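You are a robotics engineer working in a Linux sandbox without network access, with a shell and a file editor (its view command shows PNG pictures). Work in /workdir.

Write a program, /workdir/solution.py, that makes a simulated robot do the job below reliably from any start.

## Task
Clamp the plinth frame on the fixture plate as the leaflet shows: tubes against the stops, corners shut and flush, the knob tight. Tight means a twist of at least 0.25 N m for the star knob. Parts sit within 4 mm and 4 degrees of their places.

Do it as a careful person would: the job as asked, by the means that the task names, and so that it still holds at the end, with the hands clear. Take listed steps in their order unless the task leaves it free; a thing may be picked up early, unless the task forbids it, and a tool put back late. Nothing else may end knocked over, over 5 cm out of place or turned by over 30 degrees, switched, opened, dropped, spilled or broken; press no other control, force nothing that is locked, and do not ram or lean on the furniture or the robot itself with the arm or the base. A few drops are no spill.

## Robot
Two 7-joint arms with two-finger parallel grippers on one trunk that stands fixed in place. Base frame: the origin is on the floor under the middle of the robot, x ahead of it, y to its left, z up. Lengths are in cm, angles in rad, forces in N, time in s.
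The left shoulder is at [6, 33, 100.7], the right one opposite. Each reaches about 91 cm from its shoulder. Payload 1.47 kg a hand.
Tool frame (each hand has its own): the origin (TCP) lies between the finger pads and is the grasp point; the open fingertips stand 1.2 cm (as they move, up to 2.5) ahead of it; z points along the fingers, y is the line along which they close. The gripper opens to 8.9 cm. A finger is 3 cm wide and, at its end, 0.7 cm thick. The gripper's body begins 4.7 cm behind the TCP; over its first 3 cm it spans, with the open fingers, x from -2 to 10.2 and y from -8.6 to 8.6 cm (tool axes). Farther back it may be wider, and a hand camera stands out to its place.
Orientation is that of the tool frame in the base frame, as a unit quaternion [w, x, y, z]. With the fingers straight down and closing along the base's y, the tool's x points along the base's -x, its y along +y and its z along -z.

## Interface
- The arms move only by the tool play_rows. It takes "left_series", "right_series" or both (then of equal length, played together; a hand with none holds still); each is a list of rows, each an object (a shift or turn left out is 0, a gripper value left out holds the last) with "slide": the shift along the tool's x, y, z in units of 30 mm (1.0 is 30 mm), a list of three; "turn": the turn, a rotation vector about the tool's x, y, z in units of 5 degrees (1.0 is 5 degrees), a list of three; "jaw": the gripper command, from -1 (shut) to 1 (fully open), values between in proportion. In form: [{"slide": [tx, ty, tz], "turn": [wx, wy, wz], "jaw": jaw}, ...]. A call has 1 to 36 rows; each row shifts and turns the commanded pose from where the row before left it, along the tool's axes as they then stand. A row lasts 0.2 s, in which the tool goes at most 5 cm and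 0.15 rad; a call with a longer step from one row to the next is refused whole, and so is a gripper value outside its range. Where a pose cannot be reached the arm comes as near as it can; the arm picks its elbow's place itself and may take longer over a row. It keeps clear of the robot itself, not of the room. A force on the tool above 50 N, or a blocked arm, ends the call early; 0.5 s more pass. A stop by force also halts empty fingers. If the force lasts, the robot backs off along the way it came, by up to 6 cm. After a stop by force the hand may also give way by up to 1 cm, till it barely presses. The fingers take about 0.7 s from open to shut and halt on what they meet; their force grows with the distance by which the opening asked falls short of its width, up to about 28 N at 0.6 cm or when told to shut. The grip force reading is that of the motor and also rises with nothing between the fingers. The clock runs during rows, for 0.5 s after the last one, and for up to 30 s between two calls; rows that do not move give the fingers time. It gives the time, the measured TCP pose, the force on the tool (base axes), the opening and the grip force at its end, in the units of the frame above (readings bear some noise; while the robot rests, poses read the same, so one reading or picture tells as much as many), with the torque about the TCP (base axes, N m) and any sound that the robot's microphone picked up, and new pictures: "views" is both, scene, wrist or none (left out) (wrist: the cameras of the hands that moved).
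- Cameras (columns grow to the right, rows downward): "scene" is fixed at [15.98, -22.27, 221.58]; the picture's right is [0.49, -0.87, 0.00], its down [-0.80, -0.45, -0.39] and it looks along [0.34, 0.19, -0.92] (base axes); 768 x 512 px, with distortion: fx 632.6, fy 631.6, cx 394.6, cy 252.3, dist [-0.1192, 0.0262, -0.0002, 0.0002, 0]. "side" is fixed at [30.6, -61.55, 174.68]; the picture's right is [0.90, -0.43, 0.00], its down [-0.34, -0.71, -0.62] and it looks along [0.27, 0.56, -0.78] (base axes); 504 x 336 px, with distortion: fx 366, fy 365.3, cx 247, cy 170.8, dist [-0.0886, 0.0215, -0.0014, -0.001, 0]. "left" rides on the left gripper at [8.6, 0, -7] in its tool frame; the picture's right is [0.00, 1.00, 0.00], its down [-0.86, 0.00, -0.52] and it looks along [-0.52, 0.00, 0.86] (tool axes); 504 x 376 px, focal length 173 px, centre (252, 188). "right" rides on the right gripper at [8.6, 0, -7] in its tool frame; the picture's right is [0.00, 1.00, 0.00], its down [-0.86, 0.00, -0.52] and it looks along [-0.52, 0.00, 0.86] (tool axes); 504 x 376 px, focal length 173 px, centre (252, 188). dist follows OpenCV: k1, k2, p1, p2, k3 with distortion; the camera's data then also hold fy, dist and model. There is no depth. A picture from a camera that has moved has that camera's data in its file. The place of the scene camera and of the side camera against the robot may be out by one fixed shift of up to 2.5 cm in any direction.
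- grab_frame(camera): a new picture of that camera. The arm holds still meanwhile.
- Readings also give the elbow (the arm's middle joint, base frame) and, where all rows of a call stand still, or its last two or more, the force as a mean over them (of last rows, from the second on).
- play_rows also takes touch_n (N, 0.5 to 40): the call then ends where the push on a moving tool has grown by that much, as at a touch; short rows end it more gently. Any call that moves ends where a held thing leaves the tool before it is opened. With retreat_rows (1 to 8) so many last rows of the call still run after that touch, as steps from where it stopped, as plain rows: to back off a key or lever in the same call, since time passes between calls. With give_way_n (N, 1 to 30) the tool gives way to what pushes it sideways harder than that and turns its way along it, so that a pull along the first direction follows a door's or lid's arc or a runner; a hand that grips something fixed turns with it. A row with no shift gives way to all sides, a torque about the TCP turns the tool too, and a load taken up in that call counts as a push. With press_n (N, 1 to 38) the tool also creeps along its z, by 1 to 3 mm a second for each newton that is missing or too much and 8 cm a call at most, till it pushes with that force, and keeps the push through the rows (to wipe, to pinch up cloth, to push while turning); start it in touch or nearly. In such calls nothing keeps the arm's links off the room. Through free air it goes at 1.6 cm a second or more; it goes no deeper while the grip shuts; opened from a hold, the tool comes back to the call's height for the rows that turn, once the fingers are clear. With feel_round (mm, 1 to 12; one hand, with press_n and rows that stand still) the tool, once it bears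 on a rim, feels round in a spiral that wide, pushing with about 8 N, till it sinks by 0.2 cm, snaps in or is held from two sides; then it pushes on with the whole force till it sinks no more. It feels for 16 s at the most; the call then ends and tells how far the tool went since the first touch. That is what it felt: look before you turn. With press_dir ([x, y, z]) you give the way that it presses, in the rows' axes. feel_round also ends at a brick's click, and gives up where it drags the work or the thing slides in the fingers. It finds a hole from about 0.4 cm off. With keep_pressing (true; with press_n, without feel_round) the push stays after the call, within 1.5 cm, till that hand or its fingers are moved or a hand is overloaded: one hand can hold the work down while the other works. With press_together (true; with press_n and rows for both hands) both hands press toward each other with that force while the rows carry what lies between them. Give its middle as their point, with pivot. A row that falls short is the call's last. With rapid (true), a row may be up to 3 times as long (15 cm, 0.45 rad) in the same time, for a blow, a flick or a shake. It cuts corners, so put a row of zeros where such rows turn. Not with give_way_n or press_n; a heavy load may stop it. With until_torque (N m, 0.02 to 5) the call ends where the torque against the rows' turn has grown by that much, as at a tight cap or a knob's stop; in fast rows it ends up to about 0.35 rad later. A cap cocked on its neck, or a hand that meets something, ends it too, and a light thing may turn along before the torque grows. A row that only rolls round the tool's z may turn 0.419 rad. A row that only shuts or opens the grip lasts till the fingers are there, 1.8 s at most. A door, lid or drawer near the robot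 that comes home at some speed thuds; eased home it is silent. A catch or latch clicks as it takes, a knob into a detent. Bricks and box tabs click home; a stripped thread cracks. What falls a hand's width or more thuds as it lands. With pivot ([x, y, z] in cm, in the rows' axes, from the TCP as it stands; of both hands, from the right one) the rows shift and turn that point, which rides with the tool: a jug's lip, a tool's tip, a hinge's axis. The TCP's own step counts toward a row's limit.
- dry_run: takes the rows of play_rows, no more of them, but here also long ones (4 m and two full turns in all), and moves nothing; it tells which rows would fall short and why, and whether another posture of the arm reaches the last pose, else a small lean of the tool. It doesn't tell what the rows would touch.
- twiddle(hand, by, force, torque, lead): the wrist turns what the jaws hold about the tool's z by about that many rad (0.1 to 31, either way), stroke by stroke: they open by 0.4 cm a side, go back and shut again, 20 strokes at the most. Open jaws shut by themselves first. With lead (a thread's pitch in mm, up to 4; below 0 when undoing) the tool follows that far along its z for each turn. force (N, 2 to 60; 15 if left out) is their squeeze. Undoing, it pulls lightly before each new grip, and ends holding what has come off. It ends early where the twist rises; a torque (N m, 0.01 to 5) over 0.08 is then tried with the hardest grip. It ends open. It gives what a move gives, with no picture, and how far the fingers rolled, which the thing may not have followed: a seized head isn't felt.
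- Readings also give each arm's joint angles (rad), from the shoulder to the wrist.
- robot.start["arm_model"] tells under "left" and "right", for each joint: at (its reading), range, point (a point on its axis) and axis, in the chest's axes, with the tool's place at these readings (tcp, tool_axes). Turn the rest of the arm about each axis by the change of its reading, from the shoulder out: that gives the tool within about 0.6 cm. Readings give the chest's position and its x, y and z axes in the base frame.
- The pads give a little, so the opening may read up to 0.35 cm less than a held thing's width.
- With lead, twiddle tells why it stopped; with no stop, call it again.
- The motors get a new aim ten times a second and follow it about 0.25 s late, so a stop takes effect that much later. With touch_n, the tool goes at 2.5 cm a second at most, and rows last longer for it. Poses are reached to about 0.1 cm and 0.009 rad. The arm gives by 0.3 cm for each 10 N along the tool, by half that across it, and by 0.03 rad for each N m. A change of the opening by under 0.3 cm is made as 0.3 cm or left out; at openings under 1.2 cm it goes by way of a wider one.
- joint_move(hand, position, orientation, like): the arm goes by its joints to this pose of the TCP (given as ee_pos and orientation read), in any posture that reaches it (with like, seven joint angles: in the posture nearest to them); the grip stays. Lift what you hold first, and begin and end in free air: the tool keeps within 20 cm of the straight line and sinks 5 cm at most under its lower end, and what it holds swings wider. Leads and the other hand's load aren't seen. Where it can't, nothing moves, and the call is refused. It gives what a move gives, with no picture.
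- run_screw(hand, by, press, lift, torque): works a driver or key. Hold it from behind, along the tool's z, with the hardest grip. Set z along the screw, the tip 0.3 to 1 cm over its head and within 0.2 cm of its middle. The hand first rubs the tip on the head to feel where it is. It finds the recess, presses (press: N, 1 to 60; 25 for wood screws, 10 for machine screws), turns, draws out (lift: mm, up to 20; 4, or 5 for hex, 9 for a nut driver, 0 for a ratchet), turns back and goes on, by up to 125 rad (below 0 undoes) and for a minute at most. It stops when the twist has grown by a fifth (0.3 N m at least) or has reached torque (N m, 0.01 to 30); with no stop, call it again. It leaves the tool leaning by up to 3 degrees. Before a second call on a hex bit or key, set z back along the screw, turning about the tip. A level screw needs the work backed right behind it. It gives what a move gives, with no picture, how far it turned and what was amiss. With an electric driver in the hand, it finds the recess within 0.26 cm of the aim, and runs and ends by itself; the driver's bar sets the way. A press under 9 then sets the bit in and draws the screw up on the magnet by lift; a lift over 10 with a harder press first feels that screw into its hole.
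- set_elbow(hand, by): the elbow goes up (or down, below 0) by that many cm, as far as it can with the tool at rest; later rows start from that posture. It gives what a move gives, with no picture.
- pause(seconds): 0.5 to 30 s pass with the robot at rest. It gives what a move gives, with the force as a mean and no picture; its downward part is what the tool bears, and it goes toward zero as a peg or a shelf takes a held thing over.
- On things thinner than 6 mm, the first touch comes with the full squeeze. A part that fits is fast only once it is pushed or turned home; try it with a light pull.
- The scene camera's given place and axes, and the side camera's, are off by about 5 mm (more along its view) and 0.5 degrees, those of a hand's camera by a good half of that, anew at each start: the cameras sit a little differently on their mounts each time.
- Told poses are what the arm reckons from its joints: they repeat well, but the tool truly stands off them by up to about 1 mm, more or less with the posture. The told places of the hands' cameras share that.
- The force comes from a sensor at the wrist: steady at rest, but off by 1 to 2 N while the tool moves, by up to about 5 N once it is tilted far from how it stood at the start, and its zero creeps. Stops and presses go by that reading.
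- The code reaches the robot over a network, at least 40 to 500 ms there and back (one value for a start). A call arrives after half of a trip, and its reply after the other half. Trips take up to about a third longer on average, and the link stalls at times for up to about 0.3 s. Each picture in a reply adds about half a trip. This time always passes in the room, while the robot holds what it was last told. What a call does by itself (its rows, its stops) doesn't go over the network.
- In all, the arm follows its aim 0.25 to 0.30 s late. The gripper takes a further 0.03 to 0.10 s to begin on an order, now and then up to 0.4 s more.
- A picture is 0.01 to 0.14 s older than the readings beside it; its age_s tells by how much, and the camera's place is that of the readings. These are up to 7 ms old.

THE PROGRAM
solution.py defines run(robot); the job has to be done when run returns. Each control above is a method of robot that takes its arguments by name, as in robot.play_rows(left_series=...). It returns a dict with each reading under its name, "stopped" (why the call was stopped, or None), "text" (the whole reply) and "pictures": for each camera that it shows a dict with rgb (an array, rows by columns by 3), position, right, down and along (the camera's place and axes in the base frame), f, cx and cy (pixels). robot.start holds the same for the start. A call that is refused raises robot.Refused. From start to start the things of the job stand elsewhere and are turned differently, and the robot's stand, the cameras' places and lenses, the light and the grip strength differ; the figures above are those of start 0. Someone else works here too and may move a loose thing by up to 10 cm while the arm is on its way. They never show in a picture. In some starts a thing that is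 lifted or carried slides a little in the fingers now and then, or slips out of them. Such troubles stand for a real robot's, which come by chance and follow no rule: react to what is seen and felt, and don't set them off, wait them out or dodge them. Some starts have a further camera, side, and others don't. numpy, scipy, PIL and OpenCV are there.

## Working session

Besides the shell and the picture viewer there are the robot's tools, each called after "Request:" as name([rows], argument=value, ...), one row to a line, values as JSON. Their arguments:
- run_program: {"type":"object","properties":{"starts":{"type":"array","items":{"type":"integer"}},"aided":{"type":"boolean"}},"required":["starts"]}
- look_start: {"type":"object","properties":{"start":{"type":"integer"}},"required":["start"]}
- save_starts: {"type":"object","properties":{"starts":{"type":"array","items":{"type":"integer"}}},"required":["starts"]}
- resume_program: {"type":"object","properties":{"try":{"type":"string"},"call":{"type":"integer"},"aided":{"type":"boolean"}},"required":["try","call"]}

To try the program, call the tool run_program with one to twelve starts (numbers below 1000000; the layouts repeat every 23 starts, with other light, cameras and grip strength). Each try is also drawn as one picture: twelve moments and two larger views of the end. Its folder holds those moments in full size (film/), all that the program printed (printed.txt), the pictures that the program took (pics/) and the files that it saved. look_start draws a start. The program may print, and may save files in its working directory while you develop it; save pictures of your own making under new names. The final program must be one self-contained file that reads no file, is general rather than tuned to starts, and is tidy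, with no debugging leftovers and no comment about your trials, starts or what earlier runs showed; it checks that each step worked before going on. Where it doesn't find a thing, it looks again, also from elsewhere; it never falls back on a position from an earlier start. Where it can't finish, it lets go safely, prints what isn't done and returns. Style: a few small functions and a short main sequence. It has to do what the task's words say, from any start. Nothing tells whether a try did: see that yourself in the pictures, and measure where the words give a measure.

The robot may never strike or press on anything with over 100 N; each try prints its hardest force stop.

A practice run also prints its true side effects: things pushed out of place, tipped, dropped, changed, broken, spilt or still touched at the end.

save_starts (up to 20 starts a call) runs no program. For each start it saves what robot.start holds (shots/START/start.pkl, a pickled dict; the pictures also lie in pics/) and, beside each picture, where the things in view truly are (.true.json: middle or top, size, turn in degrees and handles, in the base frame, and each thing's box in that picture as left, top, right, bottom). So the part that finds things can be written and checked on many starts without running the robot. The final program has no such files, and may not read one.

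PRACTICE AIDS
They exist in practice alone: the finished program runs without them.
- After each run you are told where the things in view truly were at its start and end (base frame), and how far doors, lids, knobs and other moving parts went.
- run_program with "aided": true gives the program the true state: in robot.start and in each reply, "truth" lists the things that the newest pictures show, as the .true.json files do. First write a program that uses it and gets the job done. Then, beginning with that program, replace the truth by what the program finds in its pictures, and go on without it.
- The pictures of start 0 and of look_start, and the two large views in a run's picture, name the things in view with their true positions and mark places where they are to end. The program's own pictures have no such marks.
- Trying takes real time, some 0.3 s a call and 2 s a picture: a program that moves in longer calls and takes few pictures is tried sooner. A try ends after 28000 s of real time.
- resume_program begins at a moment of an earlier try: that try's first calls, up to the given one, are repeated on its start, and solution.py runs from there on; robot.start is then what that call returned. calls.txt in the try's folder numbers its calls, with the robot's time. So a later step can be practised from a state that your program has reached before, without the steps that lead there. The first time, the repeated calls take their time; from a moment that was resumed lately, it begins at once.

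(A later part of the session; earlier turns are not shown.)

```bash
cd /workdir; cat src/a_base.py src/a_parts.py src/b_view.py
```

```text
"""Clamps the plinth frame on the fixture plate, in the order that the leaflet shows.

Lengths are in cm and angles in degrees. A pose is a 4 x 4 matrix in the base frame. The
plate's frame has its origin at the foot of the stud, with x away from the yellow stripe.
"""
import collections
import contextlib
import functools
import itertools
from dataclasses import dataclass

import cv2
import numpy as np
from scipy import ndimage
from scipy.optimize import least_squares
from scipy.spatial import ConvexHull
from scipy.spatial.transform import Rotation

BENCH = 74.0
PLATE_TOP = 78.0
STUD_HEIGHT = 4.3
HOLES = np.array([(x, y, 0) for x in np.arange(-7.5, 8, 5) for y in np.arange(-12.5, 13, 5)])
HOLE_RADIUS = 0.78
UP = np.array([0.0, 0.0, 1.0])


class Trouble(Exception):
    """A step went wrong; the message tells how."""


# ---------------------------------------------------------------- geometry

def poses(rows):
    """A stack of poses from rows of x, y, z, yaw, pitch and roll."""
    out = np.tile(np.eye(4), (len(rows), 1, 1))
    out[:, :3, :3] = Rotation.from_euler('ZYX', rows[:, 3:], degrees=True).as_matrix()
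    out[:, :3, 3] = rows[:, :3]
    return out


def pose(position=(0, 0, 0), yaw=0.0, pitch=0.0, roll=0.0):
    return poses(np.array([(*position, yaw, pitch, roll)], float))[0]


def tool_pose(position, heading=0.0, tilt=0.0, roll=0.0):
    """Fingers down with the camera toward `heading`; `tilt` swings the fingers that way."""
    return pose(position, heading, -tilt, 180 + roll)


def inv(frame):
    return np.linalg.inv(frame)


def apply(frame, points):
    """The points as seen from outside this frame, or from outside each of a stack of frames."""
    shift = frame[:3, 3] if frame.ndim == 2 else frame[:, None, :3, 3]
    return np.asarray(points, float) @ np.swapaxes(frame[..., :3, :3], -1, -2) + shift


def shifted(frame, by):
    out = frame.copy()
    out[:3, 3] += by
    return out


def yaw_of(frame):
    return np.degrees(np.arctan2(frame[1, 0], frame[0, 0]))


def wrap(angle, period=360.0):
    return (angle + period / 2) % period - period / 2


def apart(a, b):
    """The level distance between two poses."""
    return np.linalg.norm(a[:2, 3] - b[:2, 3])


def corners(xs, ys, zs):
    return np.array(list(itertools.product(xs, ys, zs)), float)


def disc(radius, z=0.0, count=24):
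    angle = np.arange(count) * 2 * np.pi / count
    return np.stack([radius * np.cos(angle), radius * np.sin(angle), np.full(count, z)], -1)


def cylinder(radius, z0, z1):
    return np.vstack([disc(radius, z0), disc(radius, z1)])


# ---------------------------------------------------------------- the hand's shape

CAMERA = np.array([8.6, 0.0, -7.0])
CAMERA_TILT = 31.0
FULL_OPENING = 8.9


def fingertip(opening):
    """How far the fingertips stand ahead of the TCP."""
    return np.interp(opening, [0, 2.5, 4, 6, 8.9], [2.47, 2.53, 2.45, 2.14, 1.27])


def finger_elbow(opening):
    """Where the fingers' links stand out farthest, as y and z in the tool frame."""
    openings = [0, 2.5, 6, 8.9]
    return np.interp(opening, openings, [5.4, 6.5, 7.8, 8.6]), np.interp(opening, openings, [-4, -4.3, -5, -6])


def finger_shape(opening):
    """The fingers and their links, as convex pieces in the tool frame."""
    half, tip = opening / 2, fingertip(opening)
    elbow_y, elbow_z = finger_elbow(opening)
    pad = np.vstack([corners((-1.6, 1.6), (half, half + 0.75), (tip,)),
                     corners((-1.6, 1.6), (half, half + 1.3), (tip - 4.2,))])
    link = np.vstack([corners((-1.6, 1.6), (half, half + 2.0), (tip - 4.2,)),
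                      corners((-1.0, 1.0), (elbow_y,), (elbow_z,)),
                      corners((-1.6, 1.6), (0.5,), (-4.9,))])
    return [piece * (1, side, 1) for piece in (pad, link) for side in (1, -1)]


# ---------------------------------------------------------------- the things on the bench

@dataclass(frozen=True)
class Stance:
    """A way in which a part comes to rest."""
    pitch: float = 0.0
    roll: float = 0.0
    sink: float = 0.0  # how deep it stands in a hole


@dataclass(frozen=True, eq=False)
class Kind:
    """A shape, with its origin at the middle of its foot and its length along x."""
    name: str
    count: int
    colour: str
    pieces: list    # convex point sets
    faces: list     # the outlines of its flat faces, the top one first
    period: float   # turning it by this much changes nothing
    stances: tuple = (Stance(),)

    @property
    def top(self):
        return self.faces[0]

    @property
    def middle(self):
        return UP * self.top[:, 2].max() / 2

    @property
    def is_round(self):
        return self.period < 180


@dataclass(eq=False)
class Part:
    kind: Kind
    pose: np.ndarray
    score: float = 1.0

    @property
    def pieces(self):
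        return [apply(self.pose, piece) for piece in self.kind.pieces]

    @property
    def middle(self):
        return apply(self.pose, self.kind.middle)

    @property
    def foot(self):
        return np.vstack(self.pieces)[:, 2].min()

    @property
    def upright(self):
        return self.pose[2, 2] > 0.999

    @property
    def leaning(self):
        return all(abs(pose(pitch=stance.pitch, roll=stance.roll) - self.pose)[2, :3].max() > 0.02
                   for stance in self.kind.stances)

    @property
    def astray(self):
        """Whether it lies on or against something else."""
        return self.leaning or self.foot > BENCH + 1


def block(name, count, colour, length, width, height, **more):
    box = corners((-length / 2, length / 2), (-width / 2, width / 2), (0, height))
    return Kind(name, count, colour, [box], [box[[1, 3, 7, 5]], box[[2, 3, 7, 6]]], 180, **more)


def star(z):
    rim = disc(1.0, count=36)
    return rim * (1.825 - 0.275 * np.cos(np.arange(36) * np.pi / 3))[:, None] + z * UP


def lobes(k):
    """One of the three pairs of opposite lobes that make up the knob's star."""
    return np.vstack([np.roll(star(z), -6 * k - half, axis=0)[:7] for z in (1.3, 2.7) for half in (0, 18)])


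def resting(kind, pitch=0.0, roll=0.0):
    """The pose of a part that rests in this stance, with its middle over the origin."""
    frame = pose(pitch=pitch, roll=roll) @ pose(-kind.middle)
    return shifted(frame, -UP * Part(kind, frame).foot)


LONG = block('long tube', 2, 'steel', 22.4, 2, 2)
SHORT = block('short tube', 2, 'steel', 8.3, 2, 2)
BAR = block('clamp bar', 1, 'orange', 12.8, 2.5, 1.2, stances=(Stance(), Stance(roll=90)))
STOP = Kind('locating stop', 4, 'brass', [cylinder(1.25, 2, 5), cylinder(0.8, 0, 2)],
            [disc(1.25, 5), disc(1.25, 2), disc(0.8, 0)], 15, (Stance(), Stance(90), Stance(180), Stance(sink=2)))
KNOB = Kind('star knob', 1, 'black', [*map(lobes, range(3)), cylinder(1, 0, 1.3)],
            [star(2.7), star(1.3), disc(1, 0)], 60, (Stance(), Stance(58), Stance(90), Stance(180)))
PARTS = (LONG, SHORT, BAR, KNOB, STOP)
RACK = block('rack', 1, 'brown', 10, 10, 2.4)
PLATE = Kind('plate', 1, 'dark', [corners((-10, 10), (-15, 15), (-4, 0)),
                                  cylinder(0.5, 0, STUD_HEIGHT)], [], 360)
BOARD = np.array([(0, -21, 0.4), (0, 21, 0.4), (13.4, 21, 26.5), (13.4, -21, 26.5)])
LEAFLET = Kind('leaflet', 2, 'grey', [np.vstack([BOARD, corners((0, 19.3), (-21, 21), (0,))])],
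               [BOARD], 360)


# ---------------------------------------------------------------- pictures

class View:
    """A picture from a hand's camera. `mount` corrects the camera's told place and axes."""

    def __init__(self, picture, tool, opening, mount):
        self.rgb = picture['rgb'].astype(np.float32)
        self.shades = cv2.GaussianBlur(np.sqrt(self.rgb), (0, 0), 0.6)
        self.focal = picture['f']
        self.centre = np.array([picture['cx'], picture['cy']]) - 0.5
        self.told_place = np.array(picture['position'], float)
        self.told_axes = np.array([picture['right'], picture['down'], picture['along']]).T
        self.tool, self.opening = tool, opening
        self.set_mount(mount)
        self.clear = self.clear_of_hand()
        self.plate = np.zeros_like(self.clear)

    def set_mount(self, mount):
        self.place = self.told_place + self.told_axes @ mount[:3]
        self.axes = self.told_axes @ Rotation.from_rotvec(mount[3:]).as_matrix()

    def pixel(self, points):
        local = (points - self.place) @ self.axes
        return local[..., :2] / np.maximum(local[..., 2:], 0.05) * self.focal + self.centre

    def on_level(self, pixels, z):
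        flat = (pixels - self.centre) / self.focal
        rays = np.concatenate([flat, np.ones_like(flat[..., :1])], -1) @ self.axes.T
        return self.place + rays * (z - self.place[2]) / np.minimum(rays[..., 2:], -1e-3)

    def outline(self, points):
        hull = cv2.convexHull(self.pixel(points).astype(np.float32))
        return hull[:, 0].astype(float)

    def mask(self, pieces, grow=0):
        """The pixels that these convex pieces cover."""
        out = np.zeros(self.rgb.shape[:2], np.uint8)
        for piece in pieces:
            hull = np.clip(self.outline(piece), -4000, 4000)
            cv2.fillConvexPoly(out, np.round(hull * 16).astype(np.int32), 1, shift=4)
        if grow:
            out = cv2.dilate(out, np.ones((2 * grow + 1, 2 * grow + 1), np.uint8))
        return out > 0

    def clear_of_hand(self):
        palm = corners((-2, 3.2), (-5.2, 5.2), (-4.7, -8.0))
        pieces = [apply(self.tool, piece) for piece in finger_shape(self.opening) + [palm]]
        return np.pad(~self.mask(pieces, grow=6)[4:-4, 4:-4], 4)

    def read(self, layer, pixels):
        grid = pixels.reshape(-1, *pixels.shape[-2:]).astype(np.float32)
        values = cv2.remap(np.asarray(layer, np.float32), grid, None, cv2.INTER_LINEAR)
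        return values.reshape(pixels.shape[:-1] + layer.shape[2:])

    def sample(self, layer, points):
        """The layer's values where these points show, and 0 outside the picture."""
        return self.read(layer, self.pixel(points))

    def shows(self, points):
        """1 for the points that neither the hand, a leaflet nor the plate hides, else 0."""
        low = points[..., 2].max() < PLATE_TOP - 0.1
        return self.sample(self.clear & ~self.plate if low else self.clear, points)

    def log_colour(self):
        log = np.log(cv2.GaussianBlur(self.rgb, (0, 0), 0.7) + 3)
        return np.stack([log[..., 0] - log[..., 1], log[..., 1] - log[..., 2], log[..., 1]], -1)

    def sort_colours(self, wood):
        """Rates each pixel for each material, against the colour of the bench's wood."""
        red, yellow, light = np.moveaxis(self.log_colour() - wood, -1, 0)
        grey = ramp(yellow, -0.08, -0.2) * ramp(red, 0.1, 0.03)
        glare, gloom = ramp(light, 0.35, 0.55), ramp(light, -0.85, -1.15)
        brass = ramp(yellow - 1.6 * red, 0.02, 0.14) * ramp(yellow + light, -1.0, -0.6)
        self.layers = {
            'wood': ramp(abs(red), 0.1, 0.06) * ramp(abs(yellow), 0.16, 0.1),
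            'grey': grey,
            'dark': np.maximum(grey * ramp(light, -0.1, -0.5), gloom),
            'brass': np.maximum(brass, glare),
            'orange': ramp(red - 0.2 * yellow, 0.2, 0.34),
            'brown': (ramp(red, 0.08, 0.13) * ramp(red, 0.33, 0.27)
                      * ramp(yellow - 1.6 * red, 0.1, 0.02)),
        }

    def mark_plate(self, plate):
        """Notes where the plate shows. There, tubes are lighter than it, and the knob shows by its edges."""
        self.plate = self.mask(plate.pieces[:1], grow=1)
        light, shown = self.log_colour()[..., 2], self.plate & self.clear
        slope = cv2.GaussianBlur(np.hypot(*np.gradient(light)), (0, 0), 1.5)
        busy = ramp(slope / np.percentile(np.append(slope[shown], 1), 25), 1.8, 3)
        busy[self.mask([apply(plate.pose, hole + disc(HOLE_RADIUS)) for hole in HOLES], grow=3)] /= 2
        light -= np.median(np.append(light[shown], 0))
        light -= cv2.medianBlur(np.uint8(np.clip(light * shown * 60 + 128, 0, 255)), 61) / 60 - 128 / 60
        grey, dark = self.layers['grey'], self.layers['dark']
        self.layers['steel'] = np.where(self.plate, grey * ramp(light, 0.15, 0.4), grey)
        self.layers['black'] = np.maximum(grey, dark) * np.where(self.plate, busy * ramp(light, 0.5, 0.3), 1)


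def ramp(values, low, high):
    return np.clip((values - low) / (high - low), 0, 1)


def wood_colour(views):
    """The commonest warm colour in these views."""
    pixels = np.vstack([view.log_colour()[view.clear][::7] for view in views])
    pixels = pixels[pixels[:, 2] > np.median(pixels[:, 2])]
    colour = np.median(pixels[pixels[:, 1] > np.percentile(pixels[:, 1], 50)], axis=0)
    for _ in range(3):
        colour = np.median(pixels[np.all(abs(pixels - colour)[:, :2] < 0.08, axis=1)], axis=0)
    return colour
```

```bash
cd /workdir; cat src/c_search.py src/d_find.py
```

```text
# ---------------------------------------------------------------- searching the bench

CELL = 0.25
MAP_CORNER = np.array([24.0, -50.0])
MAP = np.stack(np.meshgrid(np.arange(24, 102, CELL), np.arange(-50, 84, CELL), indexing='ij'), -1)


def cell_of(points):
    cells = np.round((points[..., :2] - MAP_CORNER) / CELL).astype(int)
    return tuple(np.clip(cells[..., k], 0, MAP.shape[k] - 1) for k in range(2))


def map_at(z):
    return np.dstack([MAP, np.full(MAP.shape[:2], z)])


def evidence(views, colour, z, every=1):
    """For each cell at this level: 1 where the views show the colour, -1 where not, 0 unseen."""
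    total, weight, points = 0.0, 0.02, map_at(z)[::every, ::every]
    for view in views:
        value = view.sample(view.layers[colour], points)
        say = view.shows(points) * (2 - value) * (20 / np.linalg.norm(points - view.place, axis=-1)) ** 2
        total, weight = total + say * (2 * value - 1), weight + say
    return (total / weight).astype(np.float32)


def patch(xs, ys):
    """Points that fill a rectangle."""
    return corners(np.arange(xs[0], xs[1] + 1e-6, 0.15), np.arange(ys[0], ys[1] + 1e-6, 0.15), [0])


def match(maps, pattern, yaws):
    """Slides weighted patches over their maps; gives the best score and its yaw for each cell."""
    scores = np.zeros((len(yaws), *MAP.shape[:2]), np.float32)
    for key, patches in pattern.items():
        points = np.vstack([points for points, _ in patches])
        weights = np.concatenate([np.full(len(p), weight / len(p)) for p, weight in patches])
        for score, yaw in zip(scores, yaws):
            cells = np.round(apply(pose(yaw=yaw), points)[:, :2] / CELL).astype(int)
            reach = abs(cells).max(axis=0)
            kernel = np.zeros(2 * reach + 1, np.float32)
            np.add.at(kernel, tuple((cells + reach).T), weights)
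            score += cv2.filter2D(maps[key], -1, kernel, borderType=cv2.BORDER_CONSTANT)
    return scores.max(axis=0), np.asarray(yaws)[scores.argmax(axis=0)]


def find_plate(views):
    """The plate's rough pose: a dark rectangle with a yellow stripe along one long side."""
    sides = np.vstack([patch((-10, 10), (15.3, 16.5)), patch((-10, 10), (-16.5, -15.3))])
    pattern = {'dark': [(patch((-8.6, 9.7), (-14.7, 14.7)), 0.4), (sides, -0.3)],
               'brass': [(patch((-9.7, -9.1), (-14.7, 14.7)), 0.3)]}
    maps = {colour: evidence(views, colour, PLATE_TOP) for colour in pattern}
    score, yaw = match(maps, pattern, np.arange(-60, 61, 2))
    best = np.unravel_index(np.argmax(score), score.shape)
    return pose((*MAP[best], PLATE_TOP), yaw[best]) if score[best] > 0.5 else None


def find_leaflets(views):
    """Rough poses of the leaflets' stands: grey along the front, with no wood showing under them."""
    grey = [(patch((0.3, 3), (-20.7, 20.7)), 0.3), (patch((-2.5, -0.5), (-21, 21)), -0.3)]
    for side in ((1, 1, 1), (1, -1, 1)):
        grey += [(patch((0.3, 4), (18.5, 20.7)) * side, 0.1), (patch((0, 10), (21.4, 23)) * side, -0.1)]
    maps = {'grey': evidence(views, 'grey', BENCH + 0.5), 'wood': np.maximum(evidence(views, 'wood', BENCH), 0)}
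    pattern = {'grey': grey, 'wood': [(patch((0.5, 10), (-20.5, 20.5)), -2)]}
    score, yaw = match(maps, pattern, np.arange(-20, 21, 2))
    for cell in map(tuple, np.argwhere((score == ndimage.maximum_filter(score, 11)) & (score > 0.3))):
        yield Part(LEAFLET, pose((*MAP[cell], BENCH), yaw[cell]), score[cell])


def hole_pixels(view, plate, parts=()):
    """Where the holes that no part hides show in this view: their places on the plate and their pixels."""
    clear = view.clear & ~view.mask([piece for part in parts for piece in part.pieces], grow=1)
    step, span = 0.05, np.arange(-40, 41)
    window = np.stack(np.meshgrid(span, span, [0], indexing='ij'), -1)[:, :, 0] * step
    ring = np.exp(-((np.linalg.norm(window, axis=-1) - HOLE_RADIUS) / 0.1) ** 2)[20:-20, 20:-20]
    places, pixels = [], []
    for hole in HOLES:
        points = apply(plate, hole + window)
        if view.sample(clear, points[22:-22, 22:-22]).min() < 0.99:
            continue
        shades = ndimage.gaussian_filter(view.sample(view.rgb, points), (2, 2, 0))
        slope = np.linalg.norm(np.gradient(shades, axis=(0, 1)), axis=(0, -1))
        answer = cv2.matchTemplate(np.sqrt(slope), ring.astype(np.float32), cv2.TM_CCOEFF_NORMED)
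        if answer.max() > 0.5:
            peak = np.array(ndimage.center_of_mass(np.maximum(answer - 0.9 * answer.max(), 0)))
            places.append(hole)
            pixels.append(view.pixel(apply(plate, hole + (*(peak - 20) * step, 0))))
    return np.reshape(places, (-1, 3)), np.reshape(pixels, (-1, 2))


def calibrate(views, plate):
    """Fits the plate's pose and the camera's mount to the plate's holes."""
    def misfit(x, holes):
        gaps = []
        for view, (places, pixels) in zip(views, holes):
            view.set_mount(x[4:])
            gaps.append((view.on_level(pixels, x[2]) - apply(pose(x[:3], x[3]), places)).ravel())
        return np.r_[np.concatenate(gaps), x[2] - PLATE_TOP, x[4:7] / 10, x[7:] * 5]

    x = np.r_[plate[:3, 3], yaw_of(plate), np.zeros(6)]
    for _ in range(3):
        holes = [hole_pixels(view, pose(x[:3], x[3])) for view in views]
        fit = least_squares(misfit, x, args=(holes,), loss='soft_l1', f_scale=0.04)
        x = fit.x
        misfit(x, holes)
    return pose(x[:3], x[3]), x[4:], np.percentile(abs(fit.fun), 80)


def register(view, plate, parts):
    """The plate's pose as this one view has it, which takes out the arm's own error."""
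    places, pixels = hole_pixels(view, plate, parts)
    guess = np.r_[plate[:3, 3], yaw_of(plate)]

    def misfit(x):
        gaps = view.on_level(pixels, x[2]) - apply(pose(x[:3], x[3]), places)
        return np.r_[gaps.ravel(), (x - guess) * (0.1, 0.1, 0.3, 0.05)]

    x = least_squares(misfit, guess, loss='cauchy', f_scale=0.04).x if len(places) > 2 else guess
    return pose(x[:3], x[3])


# ---------------------------------------------------------------- finding the parts

def along(outline, count):
    """The same number of points on each side of an outline, and the way that side runs."""
    sides = np.roll(outline, -1, axis=0) - outline
    shares = (np.arange(count) + 0.5) / count
    points = outline[:, None] + sides[:, None] * shares[:, None]
    return points.reshape(-1, 3), np.repeat(sides, count, axis=0)


def with_normals(view, part, outlines):
    """Points on these outlines of the part, and the normals there in the picture."""
    points, runs = map(np.vstack, zip(*[along(line, max(2, 64 // len(line))) for line in outlines]))
    runs = view.pixel(apply(part.pose, points + runs / 50)) - view.pixel(apply(part.pose, points))
    return np.c_[points, runs[:, ::-1] * (1, -1) / (np.linalg.norm(runs, axis=1, keepdims=True) + 1e-9)]


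def silhouette(view, part, pieces):
    """Points and normals along the outer edge of these pieces of the part."""
    placed = [apply(part.pose, piece) for piece in pieces]
    hulls = [cv2.convexHull(np.float32(view.pixel(piece)), returnPoints=False)[:, 0] for piece in placed]
    rims = with_normals(view, part, [piece[hull] for piece, hull in zip(pieces, hulls)])
    body, spots = view.mask(placed), view.pixel(apply(part.pose, rims[:, :3]))
    return rims[view.read(body, spots + 2 * rims[:, 3:]) * view.read(body, spots - 2 * rims[:, 3:]) < 0.5]


def edges_of(view, part):
    """The edges of the faces that look up; for a round part, or with no such face, the silhouette."""
    kind = part.kind
    ways = [face.mean(axis=0) - kind.middle for face in kind.faces]
    faces = [face for face, way in zip(kind.faces, ways)
             if part.pose[2, :3] @ way > 0.7 * np.linalg.norm(way) or kind is LEAFLET]
    edges = [with_normals(view, part, faces)] if faces and kind is not KNOB else []
    if kind.is_round or not faces:
        pin_hidden = kind is STOP and part.pose[2, 2] > 0.7
        edges.append(silhouette(view, part, kind.pieces[:1] if pin_hidden else kind.pieces))
    return np.hsplit(np.vstack(edges), [3])


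def contrasts(view, edges, frames, gap):
    """The contrast across each edge point, with the part at each of these poses."""
    points, normals = edges
    pixels = view.pixel(apply(frames, points))
    steps = view.read(view.shades, pixels + gap * normals) - view.read(view.shades, pixels - gap * normals)
    return np.linalg.norm(steps, axis=-1)


def refine(views, part, span=0.6):
    """Shifts and turns the part till its edges lie on those of the pictures, and scores it."""
    lever = np.linalg.norm(np.vstack(part.kind.pieces)[:, :2], axis=1).max()
    steps = np.linspace(-1, 1, 7)
    turns = [0] if part.kind is STOP and abs(part.pose[2, 2]) > 0.999 else steps * (1 + (part.kind is KNOB))
    nudges = np.array(list(itertools.product(steps, steps, [0], np.degrees(turns) / lever, [0], [0])))
    while span > 0.03:
        frames = pose(part.middle) @ poses(nudges * span) @ pose(-part.middle) @ part.pose
        total = np.zeros(len(frames))
        for view in views:
            scale = view.focal / np.linalg.norm(view.place - part.middle)
            edges = edges_of(view, part)
            contrast = contrasts(view, edges, frames, max(1.0, span * scale / 3))
            total += np.sqrt(contrast) @ view.shows(apply(part.pose, edges[0])) * scale
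        part = Part(part.kind, frames[np.argmax(total)] if total.any() else part.pose)
        span /= 2
    return Part(part.kind, part.pose, likeness(views, part))


@functools.lru_cache
def probes(kind):
    """Points inside a part, points just outside it, and points inside it but not in its pin or hub."""
    extent = np.vstack(kind.pieces)
    points = np.random.default_rng(0).uniform(extent.min(axis=0) - 1, extent.max(axis=0) + 1, (4000, 3))
    hulls = [ConvexHull(piece).equations for piece in kind.pieces]
    gaps = [(points @ hull[:, :3].T + hull[:, 3]).max(axis=1) for hull in hulls]
    gap, head = np.min(gaps, axis=0), np.min(gaps[:-1] or gaps, axis=0)
    return points[gap < -0.2][:100], points[(gap > 0.3) & (gap < 0.9)][:150], points[head < -0.2][:100]


def likeness(views, part):
    """From 0 to 1: how well the pictures bear out the part's colour and edges."""
    inside = apply(part.pose, probes(part.kind)[2])
    inside = inside[inside[:, 2] > np.median(inside[:, 2])]
    layer = {'steel': 'grey', 'black': 'dark'}.get(part.kind.colour, part.kind.colour)
    colour, edge = np.zeros(2), np.zeros(2)
    for view in views:
        weight = (20 / np.linalg.norm(view.place - part.middle)) ** 2
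        shown = view.shows(inside)
        colour += weight * np.array([view.sample(view.layers[layer], inside) @ shown, shown.sum()]) / len(shown)
        edges = edges_of(view, part)
        close, wide = [contrasts(view, edges, part.pose[None], gap)[0] for gap in (1.5, 4)]
        sharp = ramp(close, 0.25, 0.75) * (ramp(close / (wide + 0.01), 0.3, 0.65) if part.kind is KNOB else 1)
        shown = view.shows(apply(part.pose, edges[0]))
        edge += weight * np.array([sharp @ shown, shown.sum()]) / len(shown)
    return colour[0] / (colour[1] + 0.02) * edge[0] / (edge[1] + 0.02)


VOXEL = 2 * CELL
LEVELS = np.arange(BENCH + VOXEL / 2, BENCH + 11, VOXEL)
FIRST_VOXEL = np.r_[MAP_CORNER, LEVELS[0]]


class Search:
    """Looks for one kind of part in any stance, in the space that the views show in its colour."""

    def __init__(self, views, kind, heights, where):
        self.kind, self.where, self.random = kind, where, np.random.default_rng(0)
        self.support = -widen(-np.where(where, heights, BENCH), 0.25)
        self.space = np.dstack([evidence(views, kind.colour, z, 2) for z in LEVELS])
        standing_out = ndimage.uniform_filter(self.space, 2) - ndimage.uniform_filter(self.space, (13, 13, 2))
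        over = LEVELS - widen(heights, 0.25)[::2, ::2, None]
        self.space[over < 0] = 0
        seeds = (standing_out > 0.5) & (over > 0) & (over < 4) & where[::2, ::2, None]
        self.seeds = np.argwhere(seeds) * VOXEL + FIRST_VOXEL
        self.extent = np.vstack(kind.pieces) - kind.middle
        self.inside, self.outside = [points - kind.middle for points in probes(kind)[:2]]
        self.lever = np.ptp(self.extent, axis=0).max() / 2

    def dropped(self, rows, stance):
        """The rows, each set on what stands there, or on the bench if that is nearer."""
        frames = poses(rows)
        lowest = apply(frames, self.extent)[..., 2].min(axis=1)
        floor = self.support[cell_of(apply(frames, self.inside[:30]))].max(axis=1)
        floor = np.maximum(floor - stance.sink, BENCH)
        if self.kind is not STOP or stance.pitch:
            floor[lowest < (floor + BENCH) / 2] = BENCH
        return rows + np.outer(floor - lowest, (0, 0, 1, 0, 0, 0))

    def scores(self, rows):
        """Up to 1, for its colour inside a part (most of all high up) and none around it."""
        def mean(points, weights):
            values = ndimage.map_coordinates(self.space, ((points - FIRST_VOXEL) / VOXEL).T, order=1).T
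            return np.average(values, axis=1, weights=weights)

        frames = poses(rows)
        inside, outside = apply(frames, self.inside), apply(frames, self.outside)
        lowest = inside[..., 2].min(axis=1, keepdims=True)
        return (mean(inside, np.minimum(inside[..., 2] - lowest, 1.5)) - mean(outside, outside[..., 2] > lowest)) / 2

    def climb(self, rows, stance, lean):
        """Moves each of the rows to the best score near it."""
        reach = np.array([1, 1, 1, 57 / self.lever, 57 / self.lever, 0])
        for span in np.geomspace(1.5, 0.1, 14):
            nudges = self.random.normal(size=(24, 6)) * (self.random.random((24, 6)) < 0.6) * reach * span
            nudges[0] = 0
            tries = (rows[:, None] + nudges).reshape(-1, 6)
            tries[:, 4] = np.clip(tries[:, 4], stance.pitch - lean, stance.pitch + lean)
            tries = self.dropped(tries, stance)
            scores = self.scores(tries).reshape(len(rows), -1)
            rows = tries.reshape(len(rows), -1, 6)[np.arange(len(rows)), scores.argmax(axis=1)]
        return rows

    def leaders(self, rows, count):
        """The best rows, with no two in one place."""
        scores, chosen = self.scores(rows) * self.where[cell_of(rows)], []
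        while len(chosen) < count and scores.max() > 0:
            chosen.append(rows[np.argmax(scores)])
            scores[np.linalg.norm(rows[:, :3] - chosen[-1][:3], axis=1) < 2] = 0
        return np.reshape(chosen, (-1, 6))

    def candidates(self, stance, lean):
        """The best rough poses in this stance, or leaning out of it by up to that much."""
        count, random = int(1500 * self.lever), self.random
        if not len(self.seeds):
            return []
        rows = np.c_[random.choice(self.seeds, count), random.uniform(-180, 180, count),
                     stance.pitch + random.uniform(-lean, lean, count), np.full(count, stance.roll)]
        rows = self.leaders(self.dropped(rows, stance), 24)
        if not len(rows):
            return []
        rows = self.leaders(self.climb(rows, stance, lean), self.kind.count + 4)
        scores = self.scores(rows) - lean / 250 - stance.pitch / 3000
        return [Part(self.kind, frame, score)
                for frame, score in zip(poses(rows) @ pose(-self.kind.middle), scores) if score > 0.15]
```

```bash
cd /workdir; cat src/e_bench.py src/f_hand.py
```

```text
# ---------------------------------------------------------------- the bench as a height map

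CLUTTER_HEIGHT = 7.0
BARE = np.full(MAP.shape[:2], BENCH, np.float32)


def stamp(heights, pieces):
    """Raises the map to the upper faces of these convex pieces."""
    for piece in pieces:
        low, high = cell_of(piece.min(axis=0)), cell_of(piece.max(axis=0))
        window = np.s_[low[0]:high[0] + 1, low[1]:high[1] + 1]
        rim, faces = ConvexHull(piece[:, :2]).equations, ConvexHull(piece).equations
        roof = faces[faces[:, 2] > 0.05]
        inside = (MAP[window] @ rim[:, :2].T + rim[:, 2]).max(axis=-1) < CELL / 4
        top = (-(MAP[window] @ roof[:, :2].T + roof[:, 3]) / roof[:, 2]).min(axis=-1)
        heights[window] = np.maximum(heights[window], np.where(inside, top, 0))
    return heights


def widen(heights, by):
    size = 2 * round(by / CELL) + 1
    return cv2.dilate(heights, cv2.getStructuringElement(cv2.MORPH_ELLIPSE, (size, size)))


def footprint(part):
    return stamp(np.zeros(MAP.shape[:2], np.float32), part.pieces) > 0


def bench_top(views):
    """The cells of the bench's top."""
    wood = ndimage.binary_opening(evidence(views, 'wood', BENCH) > 0.7, np.ones((13, 13)))
    hull = cv2.convexHull(np.argwhere(wood)[:, ::-1].astype(np.int32))
    return cv2.fillConvexPoly(np.zeros(wood.shape, np.uint8), hull, 1) > 0


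def clutter(views, top, known):
    """The heights of whatever else stands on the bench: space that no view sees through."""
    pixels = np.dstack(np.indices(views[0].clear.shape)[::-1]).astype(float)
    inner, layers = ndimage.binary_erosion(top, iterations=3), []
    for view in views:
        wood = view.clear & (view.layers['wood'] > 0.5)
        told = view.mask([piece for part in known for piece in part.pieces], grow=3)
        other = view.clear & ~wood & ~told & inner[cell_of(view.on_level(pixels, BENCH))]
        layers.append(np.dstack([wood, other]))
    heights = BARE.copy()
    rising = np.ones(MAP.shape[:2], bool)
    for z in np.arange(BENCH + 0.5, BENCH + CLUTTER_HEIGHT, 1.0):
        votes = sum(view.sample(layer, map_at(z)) for view, layer in zip(views, layers))
        solid = ndimage.binary_opening((votes[..., 0] < 0.5) & (votes[..., 1] > 1.5), np.ones((3, 3)))
        rising = solid & ndimage.binary_dilation(rising, iterations=3)
        heights[rising] = z + 0.5
    return heights


def likeliest(parts, count, least):
    """The parts with the best scores, no two of them in one place."""
    chosen, taken = [], np.zeros(MAP.shape[:2], bool)
    for part in sorted(parts, key=lambda part: -part.score):
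        cells = footprint(part)
        if len(chosen) < count and part.score > least and taken[cells].mean() < 0.25:
            chosen.append(part)
            taken |= cells
    return chosen


class Bench:
    """What is known to stand on the bench."""

    def __init__(self, plate):
        self.plate = Part(PLATE, plate)
        self.leaflets, self.racks, self.loose = [], [], []
        self.placed = {}  # for each step that is done or nearly, its part as seen in the plate's frame
        self.tight, self.surveys = False, 0
        self.mended, self.failed = collections.Counter(), collections.Counter()
        self.top, self.clutter, self.others = None, BARE, BARE

    @property
    def fitted(self):
        return [Part(part.kind, self.plate.pose @ part.pose) for part in self.placed.values()]

    @property
    def things(self):
        return [self.plate] + self.leaflets + self.racks + self.fitted + self.loose

    def heights(self, without=None):
        things = [thing for thing in self.things if without is None or not np.array_equal(thing.pose, without.pose)]
        return stamp(self.clutter.copy(), [piece for thing in things for piece in thing.pieces])

    def under_plate(self, part):
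        """Whether the part would catch on the plate's rim if it were lifted."""
        rim = widen(footprint(self.plate).astype(np.uint8), 0.25)
        return part.pose[2, 3] < PLATE_TOP - 2.5 and rim[footprint(part)].any()

    def screen(self, view):
        """Tells a view what the plate and the leaflets hide in it."""
        view.mark_plate(self.plate)
        view.clear &= ~view.mask([leaflet.pieces[0] for leaflet in self.leaflets], grow=2)
        return view

    def find(self, views, kind):
        """The parts of this kind that are not yet fitted."""
        count = kind.count - sum(part.kind is kind for part in self.fitted)
        if not count:
            return []
        known = [part for part in self.fitted + self.loose
                 if part.kind.colour == kind.colour or (kind is KNOB and part in self.loose)]
        for view in views:
            view.layers[kind.colour][view.mask([piece for part in known for piece in part.pieces], grow=1)] = 0.5
        search, found = Search(views, kind, self.heights(), self.top & (self.others == BENCH)), []
        for lean in (0, 30):
            for rough in (part for stance in kind.stances for part in search.candidates(stance, lean)):
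                found.append(refine(views, rough, 0.8))
                found[-1].score = (found[-1].score + rough.score) / 2
            found = likeliest(found, count, 0.48)
            if sum(part.score > 0.72 for part in found) == count:
                break
        return found

    def take_stock(self, views):
        """Finds the loose parts anew. Whatever else the first full count shows is left alone for good."""
        self.top = bench_top([self.screen(view) for view in views])
        if not self.leaflets:
            self.leaflets = [refine(views, rough, 0.8) for rough in likeliest(find_leaflets(views), 2, 0.3)]
        self.racks, self.loose, self.clutter = [], [], self.others
        self.racks = self.find([self.screen(view) for view in views], RACK)
        for kind in PARTS:
            self.loose += self.find(views, kind)
        self.clutter = clutter(views, self.top, self.things)
        if self.others is BARE and self.all_found():
            own = stamp(BARE.copy(), [piece for part in self.loose for piece in part.pieces])
            self.others = np.where(widen(own, 1) > BENCH, BARE, -widen(-widen(self.clutter, 3), 3))

    def all_found(self):
        sure = [part for part in self.loose if part.score > 0.65]
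        return len(sure) + len(self.placed) == sum(kind.count for kind in PARTS)


# ---------------------------------------------------------------- moving a hand

TRAVEL_HEIGHT = 89.0
TRAVEL_REACH = 66.0


def angles_of(frame):
    """Heading, tilt and roll of a tool pose."""
    upright = Rotation.from_matrix(frame[:3, :3] * (1, -1, -1))
    return upright.as_euler('ZYX', degrees=True) * (1, -1, 1)


def between(start, goal, stride, swing=6.5):
    """Poses in even steps from start (left out) to goal."""
    first = np.r_[start[:3, 3], angles_of(start)]
    change = np.r_[goal[:3, 3], angles_of(goal)] - first
    count = np.ceil(max(np.linalg.norm(change[:3]) / stride, abs(change[3:]).sum() / swing, 1))
    steps = first + change * np.arange(1, count + 1)[:, None] / count
    return [tool_pose(step[:3], *step[3:]) for step in steps]


def rows_along(way):
    steps = [inv(here) @ there for here, there in zip(way, way[1:])]
    return [{'slide': (step[:3, 3] / 3).tolist(),
             'turn': (Rotation.from_matrix(step[:3, :3]).as_rotvec(degrees=True) / 5).tolist()}
            for step in steps]


class Hand:
    """One arm: its readings, the pose it was last told, and its camera's corrections."""

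    def __init__(self, robot, name):
        self.robot, self.name = robot, name
        self.side = 1 if name == 'left' else -1
        self.home = tool_pose((56, 42 * self.side, 97))
        self.mount, self.wood, self.plate = np.zeros(6), None, None
        self.load = None
        self.note(robot.start)

    def note(self, reply):
        self.reply = reply
        self.pose = pose(reply[f'{self.name}_ee_pos'])
        turn = np.roll(reply[f'{self.name}_orientation'], -1)
        self.pose[:3, :3] = Rotation.from_quat(turn).as_matrix()
        self.aim = self.pose
        self.opening = reply[f'{self.name}_grip_width']
        self.force = np.array(reply[f'{self.name}_force'])
        return reply['stopped']

    def play(self, rows, **options):
        """Plays the rows; gives the reason if they were stopped."""
        for first in range(0, len(rows), 36):
            series = {f'{self.name}_series': rows[first:first + 36]}
            stopped = self.note(self.robot.play_rows(**series, **options))
            if stopped:
                return stopped
        return None

    def move(self, *goals, stride=3.5, **options):
        way = [self.aim]
        for goal in goals:
            way += between(way[-1], goal, stride)
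        stopped = self.play(rows_along(way), **options)
        miss = self.pose[:3, 3] - way[-1][:3, 3]
        if not stopped and np.linalg.norm(miss) < 0.25:
            self.aim = shifted(way[-1], 0.3 * miss)
        return stopped

    def is_at(self, goal):
        return np.linalg.norm(self.pose[:3, 3] - goal[:3, 3]) < 0.6

    def go(self, *goals, **options):
        """A move that nothing should stop."""
        stopped = self.move(*goals, **options)
        if not stopped and not self.is_at(goals[-1]):
            stopped = self.move(goals[-1], stride=0.5, touch_n=6)
        if stopped or not self.is_at(goals[-1]):
            raise Trouble(f'the {self.name} hand did not get there: {stopped or "out of reach"}')

    def travel(self, goal):
        """Goes up, back from the leaflets, across, and down to the goal."""
        def over(frame, farthest=np.inf):
            x, _, z = frame[:3, 3]
            return shifted(frame, (min(farthest - x, 0), 0, max(TRAVEL_HEIGHT - z, 0)))

        def way_to(end):
            return over(self.aim), over(self.aim, TRAVEL_REACH), over(end, TRAVEL_REACH), over(end), end

        stopped = self.move(*way_to(goal))
        if stopped:
            raise Trouble(f'the {self.name} hand did not get there: {stopped}')
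        if not self.is_at(goal):
            if 'out of reach' in self.reply['text']:
                self.move(*way_to(self.home))
                self.unfold()
            self.go(*way_to(goal))

    def touch(self, shift, stride=0.1, force=4):
        """Creeps by this shift or till it meets something; tells whether it did."""
        return bool(self.move(shifted(self.aim, shift), stride=stride, touch_n=force))

    def pressing(self, force):
        """The options of a call that presses straight down."""
        return {'press_n': force, 'press_dir': (-UP @ self.pose[:3, :3]).tolist()}

    def grip(self, *openings):
        aim = self.aim
        self.play([{'jaw': float(np.clip(2 * opening / FULL_OPENING - 1, -1, 1))} for opening in openings])
        self.aim = aim

    def twisted(self):
        shoulder, _, upper_arm, _, forearm = np.abs(self.reply[f'{self.name}_joint angles'][:5])
        return max(shoulder, upper_arm) > 1.3 or forearm > 1.6

    def rest(self):
        if not self.is_at(self.home):
            self.travel(self.home)
        if self.twisted():
            self.unfold()

    def unfold(self):
        """Goes home by the joints, into a posture with every joint well inside its range."""
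        for x, y, z in self.home[:3, 3] + [(0, 0, 0), (0, 0, 8), (-8, 0, 15)]:
            with contextlib.suppress(self.robot.Refused):
                self.note(self.robot.joint_move(hand=self.name, position=[x, y, z], orientation=[0, 1, 0, 0],
                                                like=[0, 0.5, 0, 1.8, 0, 1, 0]))
                return

    def look(self):
        picture = self.robot.grab_frame(camera=self.name)['pictures'][self.name]
        view = View(picture, self.pose, self.opening, self.mount)
        if self.wood is not None:
            view.sort_colours(self.wood)
        return view

    def look_from(self, place, heading=0.0, tilt=CAMERA_TILT):
        """A picture with the camera at this place; at the default tilt it looks straight down."""
        frame = tool_pose((0, 0, 0), heading, tilt)
        self.travel(shifted(frame, place - apply(frame, CAMERA)))
        return self.look()
```

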